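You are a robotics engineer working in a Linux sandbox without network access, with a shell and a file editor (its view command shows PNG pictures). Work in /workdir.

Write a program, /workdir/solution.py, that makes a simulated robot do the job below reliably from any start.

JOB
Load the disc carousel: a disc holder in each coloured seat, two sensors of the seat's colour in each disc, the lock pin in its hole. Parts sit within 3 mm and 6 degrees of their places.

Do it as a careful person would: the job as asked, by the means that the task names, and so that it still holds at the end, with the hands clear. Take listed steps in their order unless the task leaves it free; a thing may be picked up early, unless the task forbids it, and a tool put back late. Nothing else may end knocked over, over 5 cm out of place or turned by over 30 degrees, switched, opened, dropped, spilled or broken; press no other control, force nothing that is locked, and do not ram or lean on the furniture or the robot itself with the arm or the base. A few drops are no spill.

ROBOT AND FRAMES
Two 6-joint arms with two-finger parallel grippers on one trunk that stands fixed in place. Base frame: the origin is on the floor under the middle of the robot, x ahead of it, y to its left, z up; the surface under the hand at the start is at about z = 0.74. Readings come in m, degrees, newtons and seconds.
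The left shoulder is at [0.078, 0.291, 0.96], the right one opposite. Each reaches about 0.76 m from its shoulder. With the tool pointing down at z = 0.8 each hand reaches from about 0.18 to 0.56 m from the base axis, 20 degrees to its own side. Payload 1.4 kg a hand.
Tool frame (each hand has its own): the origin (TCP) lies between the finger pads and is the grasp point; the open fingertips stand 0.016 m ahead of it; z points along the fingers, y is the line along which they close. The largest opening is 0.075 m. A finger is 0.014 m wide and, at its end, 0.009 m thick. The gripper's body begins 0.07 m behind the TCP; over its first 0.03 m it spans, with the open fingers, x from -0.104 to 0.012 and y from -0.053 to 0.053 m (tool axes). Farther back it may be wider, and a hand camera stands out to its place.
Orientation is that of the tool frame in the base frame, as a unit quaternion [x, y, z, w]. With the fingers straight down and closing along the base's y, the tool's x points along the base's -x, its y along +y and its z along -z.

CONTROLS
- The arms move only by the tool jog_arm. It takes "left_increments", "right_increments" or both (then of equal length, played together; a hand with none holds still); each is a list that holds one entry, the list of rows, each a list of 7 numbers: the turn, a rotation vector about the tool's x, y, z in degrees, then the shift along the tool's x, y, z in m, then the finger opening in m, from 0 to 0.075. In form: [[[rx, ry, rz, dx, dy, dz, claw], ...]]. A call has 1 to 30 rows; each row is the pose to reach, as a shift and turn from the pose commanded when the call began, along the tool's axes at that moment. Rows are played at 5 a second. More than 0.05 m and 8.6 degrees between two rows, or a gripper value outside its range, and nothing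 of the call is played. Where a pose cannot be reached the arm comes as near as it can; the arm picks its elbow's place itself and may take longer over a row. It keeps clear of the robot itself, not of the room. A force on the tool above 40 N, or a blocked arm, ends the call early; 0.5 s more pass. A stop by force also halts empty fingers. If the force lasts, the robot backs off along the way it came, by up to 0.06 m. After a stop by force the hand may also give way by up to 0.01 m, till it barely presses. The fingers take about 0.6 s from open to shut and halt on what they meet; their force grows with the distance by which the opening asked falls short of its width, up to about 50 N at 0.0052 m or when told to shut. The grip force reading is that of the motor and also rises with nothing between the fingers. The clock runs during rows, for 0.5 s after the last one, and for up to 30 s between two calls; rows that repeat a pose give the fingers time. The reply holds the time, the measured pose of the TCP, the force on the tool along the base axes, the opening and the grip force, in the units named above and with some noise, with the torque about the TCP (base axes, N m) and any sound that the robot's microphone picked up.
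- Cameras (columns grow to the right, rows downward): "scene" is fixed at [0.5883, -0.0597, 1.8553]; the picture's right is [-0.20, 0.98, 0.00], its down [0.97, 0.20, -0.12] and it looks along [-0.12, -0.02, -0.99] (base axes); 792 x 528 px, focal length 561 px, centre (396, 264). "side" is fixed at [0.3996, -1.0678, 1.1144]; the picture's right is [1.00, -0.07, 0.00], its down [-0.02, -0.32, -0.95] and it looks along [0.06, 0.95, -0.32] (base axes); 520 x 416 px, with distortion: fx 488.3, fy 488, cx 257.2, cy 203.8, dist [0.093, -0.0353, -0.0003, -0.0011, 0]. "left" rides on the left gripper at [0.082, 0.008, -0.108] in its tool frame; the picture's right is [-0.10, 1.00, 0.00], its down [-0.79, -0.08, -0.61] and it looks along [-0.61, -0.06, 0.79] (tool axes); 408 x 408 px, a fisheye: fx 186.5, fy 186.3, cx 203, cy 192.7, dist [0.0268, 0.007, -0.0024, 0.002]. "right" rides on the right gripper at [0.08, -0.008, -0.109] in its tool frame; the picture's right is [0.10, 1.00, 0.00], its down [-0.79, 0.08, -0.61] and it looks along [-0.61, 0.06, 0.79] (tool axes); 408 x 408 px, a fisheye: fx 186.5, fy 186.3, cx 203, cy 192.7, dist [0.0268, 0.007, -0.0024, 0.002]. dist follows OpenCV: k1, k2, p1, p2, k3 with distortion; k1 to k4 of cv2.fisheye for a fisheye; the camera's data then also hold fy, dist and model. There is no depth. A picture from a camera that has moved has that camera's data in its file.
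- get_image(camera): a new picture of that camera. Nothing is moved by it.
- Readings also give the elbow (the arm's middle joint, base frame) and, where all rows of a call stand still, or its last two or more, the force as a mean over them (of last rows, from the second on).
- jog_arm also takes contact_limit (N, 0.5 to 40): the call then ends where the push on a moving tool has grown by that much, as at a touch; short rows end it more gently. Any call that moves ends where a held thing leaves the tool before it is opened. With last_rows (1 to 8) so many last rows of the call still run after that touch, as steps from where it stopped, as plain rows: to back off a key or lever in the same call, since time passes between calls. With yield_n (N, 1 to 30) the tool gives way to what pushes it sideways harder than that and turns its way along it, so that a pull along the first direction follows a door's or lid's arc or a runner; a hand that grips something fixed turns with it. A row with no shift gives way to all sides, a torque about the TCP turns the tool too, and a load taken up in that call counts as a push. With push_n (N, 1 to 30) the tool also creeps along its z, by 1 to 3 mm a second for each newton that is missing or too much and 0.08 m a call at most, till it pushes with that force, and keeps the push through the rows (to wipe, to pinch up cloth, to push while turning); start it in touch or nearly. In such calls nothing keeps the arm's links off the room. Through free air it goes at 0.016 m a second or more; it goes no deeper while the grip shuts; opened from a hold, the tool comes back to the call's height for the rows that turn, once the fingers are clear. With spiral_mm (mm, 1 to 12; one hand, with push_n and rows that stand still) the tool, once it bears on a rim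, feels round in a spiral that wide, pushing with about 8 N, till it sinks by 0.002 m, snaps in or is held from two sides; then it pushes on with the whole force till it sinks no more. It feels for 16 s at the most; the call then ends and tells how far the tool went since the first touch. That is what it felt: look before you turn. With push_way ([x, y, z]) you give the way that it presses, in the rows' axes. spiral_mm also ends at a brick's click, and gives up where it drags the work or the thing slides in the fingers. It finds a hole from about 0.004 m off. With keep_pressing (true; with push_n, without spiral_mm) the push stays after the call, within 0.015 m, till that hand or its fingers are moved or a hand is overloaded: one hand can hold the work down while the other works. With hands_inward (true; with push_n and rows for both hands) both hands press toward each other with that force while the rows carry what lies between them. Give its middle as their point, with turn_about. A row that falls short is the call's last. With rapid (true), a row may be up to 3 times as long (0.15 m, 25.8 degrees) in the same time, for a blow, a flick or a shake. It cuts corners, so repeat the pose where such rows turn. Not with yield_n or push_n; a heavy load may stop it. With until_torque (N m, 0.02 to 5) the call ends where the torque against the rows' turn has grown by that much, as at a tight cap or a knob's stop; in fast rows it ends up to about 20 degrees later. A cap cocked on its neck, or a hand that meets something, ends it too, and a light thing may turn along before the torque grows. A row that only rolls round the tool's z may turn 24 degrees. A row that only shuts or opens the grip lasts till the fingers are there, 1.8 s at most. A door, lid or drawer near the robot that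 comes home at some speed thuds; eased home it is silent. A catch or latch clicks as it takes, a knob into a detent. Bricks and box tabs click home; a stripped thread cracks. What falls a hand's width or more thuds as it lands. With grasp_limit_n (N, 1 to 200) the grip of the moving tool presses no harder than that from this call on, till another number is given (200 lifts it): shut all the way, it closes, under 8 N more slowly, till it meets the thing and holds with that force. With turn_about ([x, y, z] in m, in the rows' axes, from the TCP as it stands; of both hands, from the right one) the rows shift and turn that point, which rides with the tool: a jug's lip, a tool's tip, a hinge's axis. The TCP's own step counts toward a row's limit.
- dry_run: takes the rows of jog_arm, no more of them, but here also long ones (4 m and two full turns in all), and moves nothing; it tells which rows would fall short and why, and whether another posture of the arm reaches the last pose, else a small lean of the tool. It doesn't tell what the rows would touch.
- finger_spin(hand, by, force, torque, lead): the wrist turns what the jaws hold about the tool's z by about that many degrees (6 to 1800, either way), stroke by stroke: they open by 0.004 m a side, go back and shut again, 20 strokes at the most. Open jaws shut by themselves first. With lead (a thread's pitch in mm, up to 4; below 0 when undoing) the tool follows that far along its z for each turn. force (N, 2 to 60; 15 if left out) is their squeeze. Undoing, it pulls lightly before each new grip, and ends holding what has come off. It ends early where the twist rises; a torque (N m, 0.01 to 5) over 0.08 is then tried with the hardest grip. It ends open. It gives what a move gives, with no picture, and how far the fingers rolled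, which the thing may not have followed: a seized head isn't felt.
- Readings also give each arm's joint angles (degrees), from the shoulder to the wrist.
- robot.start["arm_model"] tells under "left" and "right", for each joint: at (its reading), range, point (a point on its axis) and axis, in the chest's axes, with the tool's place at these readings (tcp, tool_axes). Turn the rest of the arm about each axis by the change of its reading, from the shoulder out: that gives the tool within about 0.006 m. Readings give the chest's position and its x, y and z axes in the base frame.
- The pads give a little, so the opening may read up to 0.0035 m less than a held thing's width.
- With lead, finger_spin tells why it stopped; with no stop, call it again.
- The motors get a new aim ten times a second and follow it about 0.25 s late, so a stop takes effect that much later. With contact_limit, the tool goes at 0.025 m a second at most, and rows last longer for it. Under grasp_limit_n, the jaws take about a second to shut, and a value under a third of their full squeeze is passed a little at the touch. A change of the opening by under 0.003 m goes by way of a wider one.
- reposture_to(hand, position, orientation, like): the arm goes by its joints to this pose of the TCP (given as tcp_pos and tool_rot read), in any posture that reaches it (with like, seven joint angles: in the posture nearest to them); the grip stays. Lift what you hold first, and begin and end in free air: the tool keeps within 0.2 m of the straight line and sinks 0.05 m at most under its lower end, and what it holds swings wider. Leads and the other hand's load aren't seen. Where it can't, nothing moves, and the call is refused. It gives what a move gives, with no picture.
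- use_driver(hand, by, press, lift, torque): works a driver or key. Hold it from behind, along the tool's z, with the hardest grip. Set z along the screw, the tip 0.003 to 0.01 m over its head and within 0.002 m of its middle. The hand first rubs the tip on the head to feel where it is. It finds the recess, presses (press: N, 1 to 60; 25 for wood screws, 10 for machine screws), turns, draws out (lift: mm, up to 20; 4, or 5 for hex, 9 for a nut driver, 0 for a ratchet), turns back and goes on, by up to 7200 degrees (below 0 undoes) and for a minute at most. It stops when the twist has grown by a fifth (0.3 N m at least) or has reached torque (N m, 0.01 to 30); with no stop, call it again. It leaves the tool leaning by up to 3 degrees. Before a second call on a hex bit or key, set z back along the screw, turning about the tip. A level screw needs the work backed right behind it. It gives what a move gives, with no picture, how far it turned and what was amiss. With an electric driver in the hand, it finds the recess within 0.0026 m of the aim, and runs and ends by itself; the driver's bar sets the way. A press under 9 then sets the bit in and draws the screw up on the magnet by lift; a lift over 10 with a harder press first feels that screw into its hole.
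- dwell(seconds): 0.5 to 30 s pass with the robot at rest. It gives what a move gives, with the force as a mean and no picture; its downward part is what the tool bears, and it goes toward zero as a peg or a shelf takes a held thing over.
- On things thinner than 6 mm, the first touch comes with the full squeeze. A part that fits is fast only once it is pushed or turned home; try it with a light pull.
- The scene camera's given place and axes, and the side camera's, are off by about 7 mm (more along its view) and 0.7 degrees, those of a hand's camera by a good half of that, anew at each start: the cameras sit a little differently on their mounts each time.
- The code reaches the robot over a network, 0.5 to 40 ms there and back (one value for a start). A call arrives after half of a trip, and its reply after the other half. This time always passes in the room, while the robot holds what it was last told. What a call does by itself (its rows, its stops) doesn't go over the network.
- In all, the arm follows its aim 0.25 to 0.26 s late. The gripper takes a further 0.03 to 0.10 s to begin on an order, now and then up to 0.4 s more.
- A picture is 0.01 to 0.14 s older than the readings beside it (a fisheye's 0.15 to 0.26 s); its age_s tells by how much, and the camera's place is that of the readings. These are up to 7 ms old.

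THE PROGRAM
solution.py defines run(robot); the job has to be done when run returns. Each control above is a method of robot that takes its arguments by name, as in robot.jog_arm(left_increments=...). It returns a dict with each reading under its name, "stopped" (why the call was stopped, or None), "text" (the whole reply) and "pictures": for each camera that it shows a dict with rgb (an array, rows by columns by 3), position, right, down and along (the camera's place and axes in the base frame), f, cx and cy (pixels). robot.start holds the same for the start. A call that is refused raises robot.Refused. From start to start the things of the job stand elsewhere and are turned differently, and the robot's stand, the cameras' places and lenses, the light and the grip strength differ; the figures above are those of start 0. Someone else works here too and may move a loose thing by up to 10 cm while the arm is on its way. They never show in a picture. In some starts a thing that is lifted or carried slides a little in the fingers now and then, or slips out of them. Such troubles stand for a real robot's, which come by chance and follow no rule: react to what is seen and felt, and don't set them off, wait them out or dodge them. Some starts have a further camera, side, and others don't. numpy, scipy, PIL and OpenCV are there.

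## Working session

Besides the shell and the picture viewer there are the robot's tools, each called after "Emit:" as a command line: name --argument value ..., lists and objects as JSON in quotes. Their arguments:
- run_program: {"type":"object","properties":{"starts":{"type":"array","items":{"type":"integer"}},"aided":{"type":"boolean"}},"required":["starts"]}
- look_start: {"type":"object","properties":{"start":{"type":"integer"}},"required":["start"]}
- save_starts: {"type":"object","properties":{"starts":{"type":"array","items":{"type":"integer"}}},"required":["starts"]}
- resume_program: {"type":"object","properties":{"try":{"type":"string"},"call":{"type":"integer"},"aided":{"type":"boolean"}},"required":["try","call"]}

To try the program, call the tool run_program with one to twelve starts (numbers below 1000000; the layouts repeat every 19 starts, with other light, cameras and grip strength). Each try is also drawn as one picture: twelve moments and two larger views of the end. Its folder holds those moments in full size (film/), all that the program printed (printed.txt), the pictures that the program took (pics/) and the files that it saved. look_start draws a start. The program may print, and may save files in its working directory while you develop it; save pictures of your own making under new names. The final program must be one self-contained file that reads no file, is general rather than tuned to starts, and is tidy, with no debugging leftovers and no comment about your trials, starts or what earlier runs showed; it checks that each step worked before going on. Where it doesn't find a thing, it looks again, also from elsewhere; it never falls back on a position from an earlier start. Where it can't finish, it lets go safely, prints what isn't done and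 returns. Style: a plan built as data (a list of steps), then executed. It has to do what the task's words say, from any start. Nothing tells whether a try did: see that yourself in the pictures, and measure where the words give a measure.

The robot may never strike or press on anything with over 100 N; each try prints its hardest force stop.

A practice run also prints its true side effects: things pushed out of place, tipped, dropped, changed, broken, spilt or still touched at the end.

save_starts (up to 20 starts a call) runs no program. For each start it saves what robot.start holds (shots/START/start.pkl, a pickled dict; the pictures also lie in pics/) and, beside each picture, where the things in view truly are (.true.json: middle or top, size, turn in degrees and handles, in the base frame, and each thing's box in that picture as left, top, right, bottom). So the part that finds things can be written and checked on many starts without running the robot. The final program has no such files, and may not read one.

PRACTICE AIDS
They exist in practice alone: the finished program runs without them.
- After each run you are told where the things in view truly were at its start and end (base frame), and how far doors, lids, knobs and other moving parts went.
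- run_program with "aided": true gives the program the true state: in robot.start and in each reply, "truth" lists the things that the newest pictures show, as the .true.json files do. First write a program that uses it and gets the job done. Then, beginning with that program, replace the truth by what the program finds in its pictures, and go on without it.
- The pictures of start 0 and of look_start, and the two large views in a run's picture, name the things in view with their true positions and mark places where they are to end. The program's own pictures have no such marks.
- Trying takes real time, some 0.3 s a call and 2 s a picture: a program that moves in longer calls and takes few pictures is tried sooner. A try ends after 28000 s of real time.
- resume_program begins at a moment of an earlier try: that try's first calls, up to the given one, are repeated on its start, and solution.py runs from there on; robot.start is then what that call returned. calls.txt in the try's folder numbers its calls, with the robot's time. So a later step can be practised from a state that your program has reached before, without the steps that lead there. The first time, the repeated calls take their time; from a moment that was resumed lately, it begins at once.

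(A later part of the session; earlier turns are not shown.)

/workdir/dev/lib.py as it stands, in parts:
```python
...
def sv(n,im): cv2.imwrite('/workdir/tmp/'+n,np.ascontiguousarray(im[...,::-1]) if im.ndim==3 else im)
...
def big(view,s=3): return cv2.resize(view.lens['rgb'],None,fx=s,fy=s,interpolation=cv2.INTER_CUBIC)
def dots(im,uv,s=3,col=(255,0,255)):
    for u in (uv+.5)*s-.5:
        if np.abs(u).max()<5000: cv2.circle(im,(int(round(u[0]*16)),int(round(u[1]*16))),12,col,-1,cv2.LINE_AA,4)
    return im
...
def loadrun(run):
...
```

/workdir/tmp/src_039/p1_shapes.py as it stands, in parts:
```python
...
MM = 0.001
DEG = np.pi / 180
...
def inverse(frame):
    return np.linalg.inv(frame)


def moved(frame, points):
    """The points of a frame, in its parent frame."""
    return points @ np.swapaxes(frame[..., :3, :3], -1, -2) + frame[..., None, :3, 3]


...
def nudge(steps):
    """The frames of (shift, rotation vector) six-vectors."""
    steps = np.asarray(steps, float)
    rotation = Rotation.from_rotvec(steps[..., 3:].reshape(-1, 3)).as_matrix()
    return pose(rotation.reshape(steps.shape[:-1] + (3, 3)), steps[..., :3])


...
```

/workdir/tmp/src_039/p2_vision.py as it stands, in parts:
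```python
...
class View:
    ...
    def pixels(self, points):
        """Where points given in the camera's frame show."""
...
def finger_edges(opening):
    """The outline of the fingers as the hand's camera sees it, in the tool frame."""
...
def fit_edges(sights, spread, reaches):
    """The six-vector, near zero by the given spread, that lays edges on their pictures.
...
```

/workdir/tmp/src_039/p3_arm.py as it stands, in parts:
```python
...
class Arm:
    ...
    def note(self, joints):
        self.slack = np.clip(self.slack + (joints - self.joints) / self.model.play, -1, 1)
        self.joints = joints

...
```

Emit:
run_program --starts '[73,65,63,64,66,68,69,70,74,75,76,77]'

```text
start 73: the program ran to its end; ended at 2368 s after 1389 calls; force stops 0; side effects: none; picture: runs/039_start73/film.png
truly, at the start (base frame, m): disc holder middle [0.277, 0.177, 0.75], turned -124.0 degrees; green-top sensor middle [0.198, -0.27, 0.758], turned -135.0 degrees; green-top sensor middle [0.395, -0.432, 0.758], turned -178.0 degrees; disc holder middle [0.392, 0.162, 0.75], turned 51.0 degrees; blue-top sensor middle [0.588, -0.354, 0.758], turned -150.0 degrees; blue-top sensor middle [0.372, -0.269, 0.758], turned 150.0 degrees; disc holder middle [0.208, 0.011, 0.75], turned 42.0 degrees; purple-top sensor middle [0.441, -0.5, 0.758], turned -145.0 degrees; purple-top sensor middle [0.508, -0.555, 0.758], turned -104.0 degrees; disc holder middle [0.44, 0.056, 0.75], turned 1.0 degrees; red-top sensor middle [0.188, -0.511, 0.758], turned 97.0 degrees; red-top sensor middle [0.284, -0.341, 0.758], turned 37.0 degrees; disc holder middle [0.288, 0.312, 0.75], turned -3.0 degrees; yellow-top sensor middle [0.171, -0.384, 0.758], turned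 64.0 degrees; yellow-top sensor middle [0.434, -0.292, 0.758], turned 13.0 degrees; lock pin middle [0.276, -0.604, 0.763], turned 55.0 degrees
truly, at the end (base frame, m): disc holder middle [0.256, -0.173, 0.796], turned -55.0 degrees; green-top sensor middle [0.243, -0.181, 0.815], turned -55.0 degrees; green-top sensor middle [0.265, -0.166, 0.815], turned 125.0 degrees; disc holder middle [0.357, -0.034, 0.796], turned 162.0 degrees; blue-top sensor middle [0.362, -0.22, 0.815], turned -162.0 degrees; blue-top sensor middle [0.354, -0.195, 0.815], turned -163.0 degrees; disc holder middle [0.357, -0.206, 0.796], turned 18.0 degrees; purple-top sensor middle [0.409, -0.12, 0.815], turned -90.0 degrees; purple-top sensor middle [0.434, -0.121, 0.815], turned -89.0 degrees; disc holder middle [0.42, -0.121, 0.796], turned 90.0 degrees; red-top sensor middle [0.353, -0.045, 0.815], turned 163.0 degrees; red-top sensor middle [0.362, -0.02, 0.815], turned 162.0 degrees; disc holder middle [0.257, -0.066, 0.796], turned -125.0 degrees; yellow-top sensor middle [0.153, -0.38, 0.745], turned 30.0 degrees; yellow-top sensor middle [0.267, -0.073, 0.815], turned 55.0 degrees; lock pin middle [0.214, -0.12, 0.785], turned 130.0 degrees
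the right arm was stopped: out of reach
the fingers missed the part
Not done: yellow sensor in the outer slot
real 2544 in calls 2248 calls 1390

start 65: the program ran to its end; ended at 97 s after 58 calls; force stops 0; side effects: none; picture: runs/039_start65/film.png
truly, at the start (base frame, m): disc holder middle [0.247, 0.044, 0.75], turned 167.0 degrees; green-top sensor middle [0.223, -0.305, 0.758], turned 80.0 degrees; green-top sensor middle [0.266, -0.222, 0.758], turned -15.0 degrees; disc holder middle [0.239, 0.201, 0.75], turned -82.0 degrees; blue-top sensor middle [0.525, -0.287, 0.758], turned -88.0 degrees; blue-top sensor middle [0.539, -0.399, 0.758], turned 160.0 degrees; disc holder middle [0.349, 0.119, 0.75], turned -58.0 degrees; purple-top sensor middle [0.428, -0.223, 0.758], turned -11.0 degrees; purple-top sensor middle [0.49, -0.198, 0.758], turned -16.0 degrees; disc holder middle [0.502, 0.199, 0.75], turned -119.0 degrees; red-top sensor middle [0.199, -0.108, 0.758], turned -59.0 degrees; red-top sensor middle [0.427, -0.585, 0.758], turned 114.0 degrees; disc holder middle [0.439, 0.352, 0.75], turned 129.0 degrees; yellow-top sensor middle [0.519, -0.005, 0.758], turned 54.0 degrees; yellow-top sensor middle [0.244, -0.414, 0.758], turned 115.0 degrees; lock pin middle [0.221, -0.243, 0.763], turned -179.0 degrees
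truly, at the end (base frame, m): disc holder middle [0.247, 0.044, 0.75], turned 167.0 degrees; green-top sensor middle [0.223, -0.305, 0.758], turned 80.0 degrees; green-top sensor middle [0.266, -0.222, 0.758], turned -15.0 degrees; disc holder middle [0.239, 0.201, 0.75], turned -82.0 degrees; blue-top sensor middle [0.525, -0.287, 0.758], turned -88.0 degrees; blue-top sensor middle [0.539, -0.399, 0.758], turned 160.0 degrees; disc holder middle [0.349, 0.119, 0.75], turned -58.0 degrees; purple-top sensor middle [0.428, -0.223, 0.758], turned -11.0 degrees; purple-top sensor middle [0.49, -0.198, 0.758], turned -16.0 degrees; disc holder middle [0.502, 0.199, 0.75], turned -119.0 degrees; red-top sensor middle [0.199, -0.108, 0.758], turned -59.0 degrees; red-top sensor middle [0.427, -0.585, 0.758], turned 114.0 degrees; disc holder middle [0.439, 0.352, 0.75], turned 129.0 degrees; yellow-top sensor middle [0.519, -0.005, 0.758], turned 54.0 degrees; yellow-top sensor middle [0.244, -0.414, 0.758], turned 115.0 degrees; lock pin middle [0.221, -0.243, 0.763], turned -179.0 degrees
the right camera doesn't show the fingers
Not done: disc holder in the purple seat; disc holder in the red seat; disc holder in the yellow seat; disc holder in the green seat; disc holder in the blue seat; green sensor in the inner slot; green sensor in the outer slot; blue sensor in the inner slot; blue sensor in the outer slot; purple sensor in the inner slot; purple sensor in the outer slot; red sensor in the inner slot; red sensor in the outer slot; yellow sensor in the inner slot; yellow sensor in the outer slot; lock pin in its hole
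real 113 in calls 106 calls 59

start 63: the program ran to its end; ended at 972 s after 691 calls; force stops 0; side effects: none; picture: runs/039_start63/film.png
truly, at the start (base frame, m): disc holder middle [0.276, 0.209, 0.75], turned -144.0 degrees; green-top sensor middle [0.542, -0.364, 0.758], turned -123.0 degrees; green-top sensor middle [0.288, -0.533, 0.758], turned -33.0 degrees; disc holder middle [0.408, 0.16, 0.75], turned -14.0 degrees; blue-top sensor middle [0.551, -0.31, 0.758], turned -84.0 degrees; blue-top sensor middle [0.289, -0.189, 0.758], turned 93.0 degrees; disc holder middle [0.358, 0.388, 0.75], turned -72.0 degrees; purple-top sensor middle [0.233, -0.46, 0.758], turned -144.0 degrees; purple-top sensor middle [0.499, -0.434, 0.758], turned 172.0 degrees; disc holder middle [0.5, 0.238, 0.75], turned -51.0 degrees; red-top sensor middle [0.22, -0.376, 0.758], turned 105.0 degrees; red-top sensor middle [0.227, -0.249, 0.758], turned 104.0 degrees; disc holder middle [0.511, 0.065, 0.75], turned 109.0 degrees; yellow-top sensor middle [0.225, -0.319, 0.758], turned -145.0 degrees; yellow-top sensor middle [0.485, -0.242, 0.758], turned 167.0 degrees; lock pin middle [0.537, -0.2, 0.763], turned 107.0 degrees
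truly, at the end (base frame, m): disc holder middle [0.471, -0.069, 0.796], turned 92.0 degrees; green-top sensor middle [0.294, -0.133, 0.815], turned -54.0 degrees; green-top sensor middle [0.315, -0.118, 0.815], turned 126.0 degrees; disc holder middle [0.307, -0.124, 0.796], turned -54.0 degrees; blue-top sensor middle [0.404, -0.145, 0.815], turned -162.0 degrees; blue-top sensor middle [0.412, -0.169, 0.815], turned 18.0 degrees; disc holder middle [0.307, -0.016, 0.796], turned -125.0 degrees; purple-top sensor middle [0.485, -0.068, 0.815], turned -89.0 degrees; purple-top sensor middle [0.459, -0.07, 0.815], turned -89.0 degrees; disc holder middle [0.408, 0.017, 0.796], turned 161.0 degrees; red-top sensor middle [0.413, 0.031, 0.815], turned -19.0 degrees; red-top sensor middle [0.405, 0.007, 0.815], turned 162.0 degrees; disc holder middle [0.407, -0.156, 0.796], turned 18.0 degrees; yellow-top sensor middle [0.316, -0.023, 0.815], turned -125.0 degrees; yellow-top sensor middle [0.295, -0.007, 0.815], turned 55.0 degrees; lock pin middle [0.264, -0.069, 0.785], turned 121.0 degrees
The carousel is loaded and locked.
real 1152 in calls 1092 calls 692

start 64: the program ran to its end; ended at 961 s after 696 calls; force stops 0; side effects: none; picture: runs/039_start64/film.png
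truly, at the start (base frame, m): disc holder middle [0.34, 0.032, 0.75], turned -28.0 degrees; green-top sensor middle [0.222, -0.279, 0.758], turned 30.0 degrees; green-top sensor middle [0.472, -0.509, 0.758], turned -61.0 degrees; disc holder middle [0.555, 0.162, 0.75], turned -115.0 degrees; blue-top sensor middle [0.498, -0.268, 0.758], turned 57.0 degrees; blue-top sensor middle [0.227, -0.355, 0.758], turned 126.0 degrees; disc holder middle [0.541, -0.132, 0.75], turned -54.0 degrees; purple-top sensor middle [0.227, -0.519, 0.758], turned 28.0 degrees; purple-top sensor middle [0.304, -0.657, 0.758], turned -3.0 degrees; disc holder middle [0.237, 0.113, 0.75], turned 160.0 degrees; red-top sensor middle [0.523, -0.591, 0.758], turned -104.0 degrees; red-top sensor middle [0.327, -0.319, 0.758], turned -163.0 degrees; disc holder middle [0.45, -0.016, 0.75], turned -114.0 degrees; yellow-top sensor middle [0.274, -0.277, 0.758], turned 154.0 degrees; yellow-top sensor middle [0.326, -0.398, 0.758], turned -165.0 degrees; lock pin middle [0.564, -0.375, 0.763], turned -50.0 degrees
truly, at the end (base frame, m): disc holder middle [0.47, -0.169, 0.796], turned 90.0 degrees; green-top sensor middle [0.295, -0.233, 0.815], turned 128.0 degrees; green-top sensor middle [0.316, -0.217, 0.815], turned 127.0 degrees; disc holder middle [0.306, -0.117, 0.796], turned -126.0 degrees; blue-top sensor middle [0.413, -0.27, 0.815], turned 17.0 degrees; blue-top sensor middle [0.405, -0.245, 0.815], turned -162.0 degrees; disc holder middle [0.408, -0.255, 0.796], turned 18.0 degrees; purple-top sensor middle [0.485, -0.169, 0.815], turned 90.0 degrees; purple-top sensor middle [0.458, -0.169, 0.815], turned -89.0 degrees; disc holder middle [0.407, -0.085, 0.796],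 turned 161.0 degrees; red-top sensor middle [0.405, -0.095, 0.815], turned -19.0 degrees; red-top sensor middle [0.412, -0.071, 0.815], turned -19.0 degrees; disc holder middle [0.307, -0.224, 0.796], turned -53.0 degrees; yellow-top sensor middle [0.294, -0.108, 0.815], turned 54.0 degrees; yellow-top sensor middle [0.316, -0.123, 0.815], turned -126.0 degrees; lock pin middle [0.264, -0.17, 0.785], turned 85.0 degrees
The carousel is loaded and locked.
real 1209 in calls 1132 calls 697

start 66: the program ran to its end; ended at 1179 s after 822 calls; force stops 0; side effects: none; picture: runs/039_start66/film.png
truly, at the start (base frame, m): disc holder middle [0.339, 0.335, 0.75], turned 68.0 degrees; green-top sensor middle [0.391, -0.141, 0.758], turned -159.0 degrees; green-top sensor middle [0.594, -0.467, 0.758], turned 99.0 degrees; disc holder middle [0.49, 0.147, 0.75], turned -38.0 degrees; blue-top sensor middle [0.452, -0.522, 0.758], turned -179.0 degrees; blue-top sensor middle [0.648, -0.415, 0.758], turned -110.0 degrees; disc holder middle [0.584, 0.227, 0.75], turned 75.0 degrees; purple-top sensor middle [0.636, -0.28, 0.758], turned -145.0 degrees; purple-top sensor middle [0.323, -0.19, 0.758], turned 170.0 degrees; disc holder middle [0.476, 0.324, 0.75], turned -126.0 degrees; red-top sensor middle [0.695, -0.262, 0.758], turned 72.0 degrees; red-top sensor middle [0.331, -0.077, 0.758], turned -31.0 degrees; disc holder middle [0.609, 0.134, 0.75], turned 178.0 degrees; yellow-top sensor middle [0.59, -0.14, 0.758], turned -91.0 degrees; yellow-top sensor middle [0.32, -0.337, 0.758], turned 39.0 degrees; lock pin middle [0.328, -0.452, 0.763], turned -70.0 degrees
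truly, at the end (base frame, m): disc holder middle [0.57, -0.02, 0.796], turned 93.0 degrees; green-top sensor middle [0.396, -0.08, 0.815], turned 127.0 degrees; green-top sensor middle [0.417, -0.065, 0.815], turned 127.0 degrees; disc holder middle [0.406, 0.033, 0.796], turned -125.0 degrees; blue-top sensor middle [0.504, -0.094, 0.815], turned -161.0 degrees; blue-top sensor middle [0.512, -0.119, 0.815], turned 18.0 degrees; disc holder middle [0.407, -0.072, 0.796], turned -53.0 degrees; purple-top sensor middle [0.585, -0.019, 0.815], turned -87.0 degrees; purple-top sensor middle [0.559, -0.021, 0.815], turned 93.0 degrees; disc holder middle [0.508, 0.067, 0.796], turned 163.0 degrees; red-top sensor middle [0.513, 0.081, 0.815], turned 163.0 degrees; red-top sensor middle [0.505, 0.056, 0.815], turned -17.0 degrees; disc holder middle [0.507, -0.106, 0.796], turned 18.0 degrees; yellow-top sensor middle [0.394, 0.042, 0.815], turned 55.0 degrees; yellow-top sensor middle [0.416, 0.027, 0.815], turned 55.0 degrees; lock pin middle [0.364, -0.02, 0.785], turned -10.0 degrees
the part stands otherwise than planned
The carousel is loaded and locked.
real 1440 in calls 1359 calls 823

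start 68: the program ran to its end; ended at 1214 s after 808 calls; force stops 0; side effects: none; picture: runs/039_start68/film.png
truly, at the start (base frame, m): disc holder middle [0.372, 0.187, 0.75], turned 11.0 degrees; green-top sensor middle [0.595, -0.021, 0.758], turned 53.0 degrees; green-top sensor middle [0.585, -0.339, 0.758], turned 119.0 degrees; disc holder middle [0.308, 0.35, 0.75], turned 2.0 degrees; blue-top sensor middle [0.276, 0.014, 0.758], turned -27.0 degrees; blue-top sensor middle [0.294, -0.088, 0.758], turned 144.0 degrees; disc holder middle [0.528, 0.384, 0.75], turned 111.0 degrees; purple-top sensor middle [0.522, -0.094, 0.758], turned 175.0 degrees; purple-top sensor middle [0.582, -0.165, 0.758], turned 169.0 degrees; disc holder middle [0.54, 0.179, 0.75], turned 81.0 degrees; red-top sensor middle [0.282, -0.21, 0.758], turned 89.0 degrees; red-top sensor middle [0.482, -0.15, 0.758], turned 6.0 degrees; disc holder middle [0.414, 0.301, 0.75], turned -108.0 degrees; yellow-top sensor middle [0.527, -0.143, 0.758], turned 1.0 degrees; yellow-top sensor middle [0.377, -0.44, 0.758], turned -60.0 degrees; lock pin middle [0.513, -0.261, 0.763], turned -113.0 degrees
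truly, at the end (base frame, m): disc holder middle [0.458, -0.055, 0.796], turned 17.0 degrees; green-top sensor middle [0.344, -0.032, 0.815], turned -53.0 degrees; green-top sensor middle [0.365, -0.016, 0.815], turned -54.0 degrees; disc holder middle [0.52, 0.031, 0.796], turned 90.0 degrees; blue-top sensor middle [0.463, -0.069, 0.815], turned -162.0 degrees; blue-top sensor middle [0.455, -0.045, 0.815], turned 17.0 degrees; disc holder middle [0.458, 0.117, 0.796], turned 163.0 degrees; purple-top sensor middle [0.535, 0.031, 0.815], turned -90.0 degrees; purple-top sensor middle [0.51, 0.032, 0.815], turned 90.0 degrees; disc holder middle [0.356, 0.084, 0.796], turned -127.0 degrees; red-top sensor middle [0.455, 0.106, 0.815], turned 164.0 degrees; red-top sensor middle [0.462, 0.132, 0.815], turned -16.0 degrees; disc holder middle [0.356, -0.023, 0.796], turned -55.0 degrees; yellow-top sensor middle [0.344, 0.093, 0.815], turned -126.0 degrees; yellow-top sensor middle [0.365, 0.077, 0.815], turned 54.0 degrees; lock pin middle [0.314, 0.03, 0.785], turned 95.0 degrees
the left arm was stopped: stopped in row 6 (left hand): the held thing left the tool; the commanded pose is now the measured one
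The carousel is loaded and locked.
real 1418 in calls 1325 calls 809

start 69: the program ran to its end; ended at 1109 s after 781 calls; force stops 0; side effects: none; picture: runs/039_start69/film.png
truly, at the start (base frame, m): disc holder middle [0.37, 0.165, 0.75], turned 27.0 degrees; green-top sensor middle [0.566, -0.392, 0.758], turned -25.0 degrees; green-top sensor middle [0.343, -0.348, 0.758], turned -90.0 degrees; disc holder middle [0.432, 0.288, 0.75], turned -117.0 degrees; blue-top sensor middle [0.604, -0.34, 0.758], turned -171.0 degrees; blue-top sensor middle [0.363, -0.464, 0.758], turned -138.0 degrees; disc holder middle [0.515, 0.185, 0.75], turned 74.0 degrees; purple-top sensor middle [0.633, -0.063, 0.758], turned -130.0 degrees; purple-top sensor middle [0.323, -0.275, 0.758], turned 25.0 degrees; disc holder middle [0.621, 0.323, 0.75], turned 159.0 degrees; red-top sensor middle [0.313, 0.02, 0.758], turned 171.0 degrees; red-top sensor middle [0.501, -0.186, 0.758], turned 47.0 degrees; disc holder middle [0.61, 0.112, 0.75], turned -88.0 degrees; yellow-top sensor middle [0.653, -0.251, 0.758], turned -122.0 degrees; yellow-top sensor middle [0.339, -0.156, 0.758], turned 61.0 degrees; lock pin middle [0.488, -0.474, 0.763], turned 96.0 degrees
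truly, at the end (base frame, m): disc holder middle [0.406, 0.033, 0.796], turned -127.0 degrees; green-top sensor middle [0.393, -0.082, 0.815], turned -54.0 degrees; green-top sensor middle [0.416, -0.067, 0.815], turned -53.0 degrees; disc holder middle [0.508, 0.066, 0.796], turned 162.0 degrees; blue-top sensor middle [0.512, -0.119, 0.815], turned -162.0 degrees; blue-top sensor middle [0.504, -0.095, 0.815], turned -162.0 degrees; disc holder middle [0.57, -0.019, 0.796], turned 93.0 degrees; purple-top sensor middle [0.558, -0.019, 0.815], turned 93.0 degrees; purple-top sensor middle [0.585, -0.018, 0.815], turned 93.0 degrees; disc holder middle [0.406, -0.073, 0.796], turned -54.0 degrees; red-top sensor middle [0.505, 0.056, 0.815], turned 162.0 degrees; red-top sensor middle [0.513, 0.08, 0.815], turned -18.0 degrees; disc holder middle [0.507, -0.106, 0.796], turned 18.0 degrees; yellow-top sensor middle [0.393, 0.042, 0.815], turned -128.0 degrees; yellow-top sensor middle [0.415, 0.027, 0.815], turned -127.0 degrees; lock pin middle [0.364, -0.02, 0.785], turned 141.0 degrees
the part isn't where it was
The carousel is loaded and locked.
real 1376 in calls 1303 calls 782

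start 70: the program ran to its end; ended at 959 s after 688 calls; force stops 0; side effects: none; picture: runs/039_start70/film.png
truly, at the start (base frame, m): disc holder middle [0.299, 0.044, 0.75], turned -119.0 degrees; green-top sensor middle [0.537, -0.246, 0.758], turned 109.0 degrees; green-top sensor middle [0.495, -0.489, 0.758], turned 93.0 degrees; disc holder middle [0.315, 0.291, 0.75], turned -87.0 degrees; blue-top sensor middle [0.4, -0.497, 0.758], turned 147.0 degrees; blue-top sensor middle [0.278, -0.271, 0.758], turned 163.0 degrees; disc holder middle [0.631, 0.036, 0.75], turned -116.0 degrees; purple-top sensor middle [0.505, -0.418, 0.758], turned 84.0 degrees; purple-top sensor middle [0.374, -0.212, 0.758], turned -136.0 degrees; disc holder middle [0.401, 0.188, 0.75], turned 168.0 degrees; red-top sensor middle [0.276, -0.351, 0.758], turned -78.0 degrees; red-top sensor middle [0.293, -0.215, 0.758], turned 100.0 degrees; disc holder middle [0.566, 0.251, 0.75], turned -80.0 degrees; yellow-top sensor middle [0.658, -0.31, 0.758], turned 43.0 degrees; yellow-top sensor middle [0.28, -0.469, 0.758], turned -169.0 degrees; lock pin middle [0.62, -0.255, 0.763], turned -32.0 degrees
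truly, at the end (base frame, m): disc holder middle [0.357, -0.017, 0.796], turned -126.0 degrees; green-top sensor middle [0.344, -0.131, 0.815], turned 126.0 degrees; green-top sensor middle [0.366, -0.117, 0.815], turned -54.0 degrees; disc holder middle [0.458, 0.016, 0.796], turned 162.0 degrees; blue-top sensor middle [0.462, -0.17, 0.815], turned 18.0 degrees; blue-top sensor middle [0.455, -0.144, 0.815], turned -162.0 degrees; disc holder middle [0.458, -0.155, 0.796], turned 18.0 degrees; purple-top sensor middle [0.508, -0.071, 0.815], turned -88.0 degrees; purple-top sensor middle [0.535, -0.069, 0.815], turned -88.0 degrees; disc holder middle [0.52, -0.07, 0.796], turned 91.0 degrees; red-top sensor middle [0.456, 0.006, 0.815], turned -19.0 degrees; red-top sensor middle [0.464, 0.031, 0.815], turned 162.0 degrees; disc holder middle [0.356, -0.123, 0.796], turned -54.0 degrees; yellow-top sensor middle [0.346, -0.008, 0.815], turned -125.0 degrees; yellow-top sensor middle [0.366, -0.024, 0.815], turned -126.0 degrees; lock pin middle [0.314, -0.07, 0.785], turned 103.0 degrees
The carousel is loaded and locked.
real 1134 in calls 1077 calls 689

start 74: the program ran to its end; ended at 1016 s after 731 calls; force stops 0; side effects: none; picture: runs/039_start74/film.png
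truly, at the start (base frame, m): disc holder middle [0.48, 0.286, 0.75], turned -26.0 degrees; green-top sensor middle [0.497, -0.217, 0.758], turned 159.0 degrees; green-top sensor middle [0.418, -0.64, 0.758], turned 163.0 degrees; disc holder middle [0.293, 0.066, 0.75], turned -69.0 degrees; blue-top sensor middle [0.478, -0.459, 0.758], turned -100.0 degrees; blue-top sensor middle [0.281, -0.238, 0.758], turned -119.0 degrees; disc holder middle [0.372, 0.344, 0.75], turned -129.0 degrees; purple-top sensor middle [0.371, -0.59, 0.758], turned 49.0 degrees; purple-top sensor middle [0.45, -0.514, 0.758], turned -152.0 degrees; disc holder middle [0.348, 0.162, 0.75], turned -29.0 degrees; red-top sensor middle [0.224, 0.052, 0.758], turned -114.0 degrees; red-top sensor middle [0.237, -0.272, 0.758], turned 163.0 degrees; disc holder middle [0.462, 0.155, 0.75], turned 170.0 degrees; yellow-top sensor middle [0.235, -0.443, 0.758], turned -62.0 degrees; yellow-top sensor middle [0.427, -0.26, 0.758], turned 156.0 degrees; lock pin middle [0.563, -0.266, 0.763], turned -27.0 degrees
truly, at the end (base frame, m): disc holder middle [0.307, -0.066, 0.796], turned -125.0 degrees; green-top sensor middle [0.295, -0.183, 0.815], turned 125.0 degrees; green-top sensor middle [0.316, -0.168, 0.815], turned -54.0 degrees; disc holder middle [0.471, -0.12, 0.796], turned 90.0 degrees; blue-top sensor middle [0.404, -0.195, 0.815], turned -162.0 degrees; blue-top sensor middle [0.412, -0.22, 0.815], turned 18.0 degrees; disc holder middle [0.408, -0.033, 0.796], turned 163.0 degrees; purple-top sensor middle [0.459, -0.121, 0.815], turned -90.0 degrees; purple-top sensor middle [0.485, -0.12, 0.815], turned -91.0 degrees; disc holder middle [0.307, -0.173, 0.796], turned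 -54.0 degrees; red-top sensor middle [0.412, -0.019, 0.815], turned -17.0 degrees; red-top sensor middle [0.404, -0.044, 0.815], turned 163.0 degrees; disc holder middle [0.407, -0.206, 0.796], turned 18.0 degrees; yellow-top sensor middle [0.316, -0.072, 0.815], turned 54.0 degrees; yellow-top sensor middle [0.295, -0.057, 0.815], turned 54.0 degrees; lock pin middle [0.264, -0.12, 0.785], turned 17.0 degrees
The carousel is loaded and locked.
real 1227 in calls 1153 calls 732

start 75: the program ran to its end; ended at 1103 s after 791 calls; force stops 0; side effects: none; picture: runs/039_start75/film.png
truly, at the start (base frame, m): disc holder middle [0.308, 0.08, 0.75], turned -113.0 degrees; green-top sensor middle [0.217, -0.375, 0.758], turned 10.0 degrees; green-top sensor middle [0.468, -0.481, 0.758], turned -57.0 degrees; disc holder middle [0.428, 0.069, 0.75], turned -135.0 degrees; blue-top sensor middle [0.522, -0.475, 0.758], turned 51.0 degrees; blue-top sensor middle [0.443, -0.27, 0.758], turned -22.0 degrees; disc holder middle [0.216, 0.03, 0.75], turned 177.0 degrees; purple-top sensor middle [0.328, -0.271, 0.758], turned -131.0 degrees; purple-top sensor middle [0.516, -0.404, 0.758], turned -164.0 degrees; disc holder middle [0.348, 0.255, 0.75], turned 77.0 degrees; red-top sensor middle [0.282, -0.263, 0.758], turned -116.0 degrees; red-top sensor middle [0.223, -0.495, 0.758], turned 8.0 degrees; disc holder middle [0.238, 0.19, 0.75], turned 17.0 degrees; yellow-top sensor middle [0.388, -0.649, 0.758], turned -43.0 degrees; yellow-top sensor middle [0.206, -0.235, 0.758], turned -151.0 degrees; lock pin middle [0.528, -0.238, 0.763], turned -117.0 degrees
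truly, at the end (base frame, m): disc holder middle [0.471, -0.12, 0.796], turned 90.0 degrees; green-top sensor middle [0.294, -0.182, 0.815], turned -52.0 degrees; green-top sensor middle [0.316, -0.166, 0.815], turned 127.0 degrees; disc holder middle [0.307, -0.174, 0.796], turned -53.0 degrees; blue-top sensor middle [0.405, -0.195, 0.815], turned -163.0 degrees; blue-top sensor middle [0.413, -0.22, 0.815], turned 20.0 degrees; disc holder middle [0.408, -0.205, 0.796], turned 18.0 degrees; purple-top sensor middle [0.486, -0.12, 0.815], turned -90.0 degrees; purple-top sensor middle [0.46, -0.12, 0.815], turned -90.0 degrees; disc holder middle [0.407, -0.034, 0.796], turned 163.0 degrees; red-top sensor middle [0.411, -0.02, 0.815], turned 163.0 degrees; red-top sensor middle [0.404, -0.044, 0.815], turned -17.0 degrees; disc holder middle [0.307, -0.067, 0.796], turned -124.0 degrees; yellow-top sensor middle [0.316, -0.074, 0.815], turned 56.0 degrees; yellow-top sensor middle [0.295, -0.059, 0.815], turned 54.0 degrees; lock pin middle [0.264, -0.12, 0.785], turned -59.0 degrees
the left arm was stopped: stopped in row 6 (left hand): the held thing left the tool; the commanded pose is now the measured one
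the part stands otherwise than planned
The carousel is loaded and locked.
real 1326 in calls 1250 calls 792

start 76: the program ran to its end; ended at 1253 s after 865 calls; force stops 0; side effects: none; picture: runs/039_start76/film.png
truly, at the start (base frame, m): disc holder middle [0.4, 0.181, 0.75], turned 104.0 degrees; green-top sensor middle [0.673, -0.194, 0.758], turned -121.0 degrees; green-top sensor middle [0.59, -0.457, 0.758], turned 131.0 degrees; disc holder middle [0.365, 0.068, 0.75], turned -58.0 degrees; blue-top sensor middle [0.652, -0.051, 0.758], turned 102.0 degrees; blue-top sensor middle [0.325, -0.481, 0.758], turned 67.0 degrees; disc holder middle [0.447, 0.285, 0.75], turned -76.0 degrees; purple-top sensor middle [0.431, -0.261, 0.758], turned -131.0 degrees; purple-top sensor middle [0.437, -0.589, 0.758], turned -29.0 degrees; disc holder middle [0.635, 0.057, 0.75], turned 93.0 degrees; red-top sensor middle [0.354, -0.259, 0.758], turned -22.0 degrees; red-top sensor middle [0.335, -0.546, 0.758], turned 58.0 degrees; disc holder middle [0.482, 0.073, 0.75], turned 17.0 degrees; yellow-top sensor middle [0.486, -0.598, 0.758], turned -72.0 degrees; yellow-top sensor middle [0.324, -0.363, 0.758], turned 8.0 degrees; lock pin middle [0.672, -0.33, 0.763], turned -100.0 degrees
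truly, at the end (base frame, m): disc holder middle [0.57, -0.119, 0.796], turned 90.0 degrees; green-top sensor middle [0.395, -0.181, 0.815], turned 127.0 degrees; green-top sensor middle [0.416, -0.166, 0.815], turned 127.0 degrees; disc holder middle [0.507, -0.034, 0.796], turned 163.0 degrees; blue-top sensor middle [0.512, -0.219, 0.815], turned 18.0 degrees; blue-top sensor middle [0.505, -0.195, 0.815], turned 19.0 degrees; disc holder middle [0.406, -0.066, 0.796], turned -126.0 degrees; purple-top sensor middle [0.584, -0.119, 0.815], turned 90.0 degrees; purple-top sensor middle [0.558, -0.12, 0.815], turned -90.0 degrees; disc holder middle [0.508, -0.205, 0.796], turned 18.0 degrees; red-top sensor middle [0.505, -0.044, 0.815], turned -17.0 degrees; red-top sensor middle [0.512, -0.02, 0.815], turned 163.0 degrees; disc holder middle [0.407, -0.173, 0.796], turned -53.0 degrees; yellow-top sensor middle [0.394, -0.057, 0.815], turned 54.0 degrees; yellow-top sensor middle [0.416, -0.072, 0.815], turned 54.0 degrees; lock pin middle [0.364, -0.12, 0.785], turned -101.0 degrees
the right arm was stopped: stopped in row 8 (right hand): the held thing left the tool; the commanded pose is now the measured one
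the right arm was stopped: stopped in row 2 (right hand): the held thing left the tool; the commanded pose is now the measured one
The carousel is loaded and locked.
real 1446 in calls 1349 calls 866

start 77: the program ran to its end; ended at 1018 s after 724 calls; force stops 0; side effects: none; picture: runs/039_start77/film.png
truly, at the start (base frame, m): disc holder middle [0.222, 0.139, 0.75], turned -22.0 degrees; green-top sensor middle [0.215, 0.043, 0.758], turned 64.0 degrees; green-top sensor middle [0.533, -0.242, 0.758], turned 37.0 degrees; disc holder middle [0.284, 0.264, 0.75], turned 155.0 degrees; blue-top sensor middle [0.404, 0.133, 0.758], turned -76.0 degrees; blue-top sensor middle [0.237, -0.422, 0.758], turned 51.0 degrees; disc holder middle [0.34, 0.151, 0.75], turned 19.0 degrees; purple-top sensor middle [0.237, -0.225, 0.758], turned -161.0 degrees; purple-top sensor middle [0.343, -0.486, 0.758], turned -40.0 degrees; disc holder middle [0.418, 0.393, 0.75], turned 80.0 degrees; red-top sensor middle [0.225, -0.132, 0.758], turned 42.0 degrees; red-top sensor middle [0.484, -0.175, 0.758], turned -108.0 degrees; disc holder middle [0.546, 0.121, 0.75], turned 114.0 degrees; yellow-top sensor middle [0.322, -0.159, 0.758], turned -88.0 degrees; yellow-top sensor middle [0.29, -0.152, 0.758], turned 108.0 degrees; lock pin middle [0.525, -0.14, 0.763], turned -158.0 degrees
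truly, at the end (base frame, m): disc holder middle [0.306, 0.033, 0.796], turned -125.0 degrees; green-top sensor middle [0.294, -0.081, 0.815], turned -55.0 degrees; green-top sensor middle [0.315, -0.066, 0.815], turned 125.0 degrees; disc holder middle [0.469, -0.019, 0.796], turned 90.0 degrees; blue-top sensor middle [0.412, -0.12, 0.815], turned 18.0 degrees; blue-top sensor middle [0.404, -0.095, 0.815], turned 17.0 degrees; disc holder middle [0.407, -0.106, 0.796], turned 17.0 degrees; purple-top sensor middle [0.485, -0.019, 0.815], turned -89.0 degrees; purple-top sensor middle [0.458, -0.019, 0.815], turned 91.0 degrees; disc holder middle [0.407, 0.066, 0.796], turned 162.0 degrees; red-top sensor middle [0.412, 0.08, 0.815], turned 162.0 degrees; red-top sensor middle [0.404, 0.056, 0.815], turned 162.0 degrees; disc holder middle [0.306, -0.073, 0.796], turned -55.0 degrees; yellow-top sensor middle [0.315, 0.026, 0.815], turned 56.0 degrees; yellow-top sensor middle [0.294, 0.042, 0.815], turned -126.0 degrees; lock pin middle [0.264, -0.02, 0.785], turned -98.0 degrees
The carousel is loaded and locked.
real 1294 in calls 1216 calls 725
```

```bash
cd /workdir; cat runs/039_start65/log.txt | cut -c1-150; cat > dev/f1.py <<'E'
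from lib import *
LOG,NOTES,V=loadrun(sys.argv[1]);side=sys.argv[2]
vs=[V[i] for i in sorted(V) if V[i].side==side][:6]
m0=vs[0].note['mount']
sights=[(v,v.border,lambda steps:inverse(m0@nudge(steps)),lambda eye,w=v.note['width']:finger_edges(w)) for v in vs]
fit=fit_edges(sights,np.array([5*MM]*3+[0.3*DEG]*3),(14,10,7,5,3,2,1.5));print(fit.steps[:3]*1000,fit.steps[3:]/DEG,fit.matched,fit.seen,fit.share)
ims=[]
for v in vs:
    im=big(v,2);e=finger_edges(v.note['width'])[:,0]
    dots(im,v.pixels(moved(inverse(m0),e)),2,(0,255,255));dots(im,v.pixels(moved(inverse(m0@nudge(fit.steps)),e)),2)
    ims.append(im[250:700,130:690])
sv('a.png',np.vstack([np.hstack(ims[:3]),np.hstack(ims[3:])]))
E
python3 dev/f1.py 039_65 right
```

```text
  10   look l True 385 1.0 tip moved [4.9 13.2 -1.8] q [53, 28, 75, 76, 90, 1]
  14   look l True 418 0.99 tip moved [1.9 8.2 0.6] q [59, 49, 49, 77, 94, 62]
  18   look l True 468 1.0 tip moved [1.1 -2.9 0.4] q [50, 29, 84, 33, 89, 0]
  22   look l True 367 0.97 tip moved [2.4 1.4 0.6] q [44, 34, 74, 68, 85, -67]
  26   look l True 341 0.92 tip moved [-0.3 -1.9 1.0] q [20, 38, 68, 71, 75, -86]
  30   look l True 475 0.93 tip moved [-0.4 -0.2 0.4] q [3, 11, 99, 68, 90, -1]
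  36   look r True 437 0.98 tip moved [0.3 31.1 1.0] q [37, 10, 99, 69, 90, -1]
  40   look r True 413 0.97 tip moved [10.0 -8.4 -2.3] q [43, 21, 95, 64, 95, 62]
  44   look r True 463 1.0 tip moved [2.6 -1.3 0.6] q [33, 11, 111, 29, 90, 1]
  48   look r True 362 0.99 tip moved [-0.7 1.0 0.1] q [24, 21, 94, 64, 86, -64]
  52   look r True 327 0.88 tip moved [1.1 1.8 1.4] q [0, 38, 68, 75, 76, -83]
  56   look r True 260 1.0 tip moved [0.1 0.4 0.3] q [-29, 11, 100, 72, 91, 2]
  56 TROUBLE the right camera doesn't show the fingers
[6.7188 4.4131 7.4331] [-0.1023 -0.2224  0.0773] 236 480 0.49166666666666664
```

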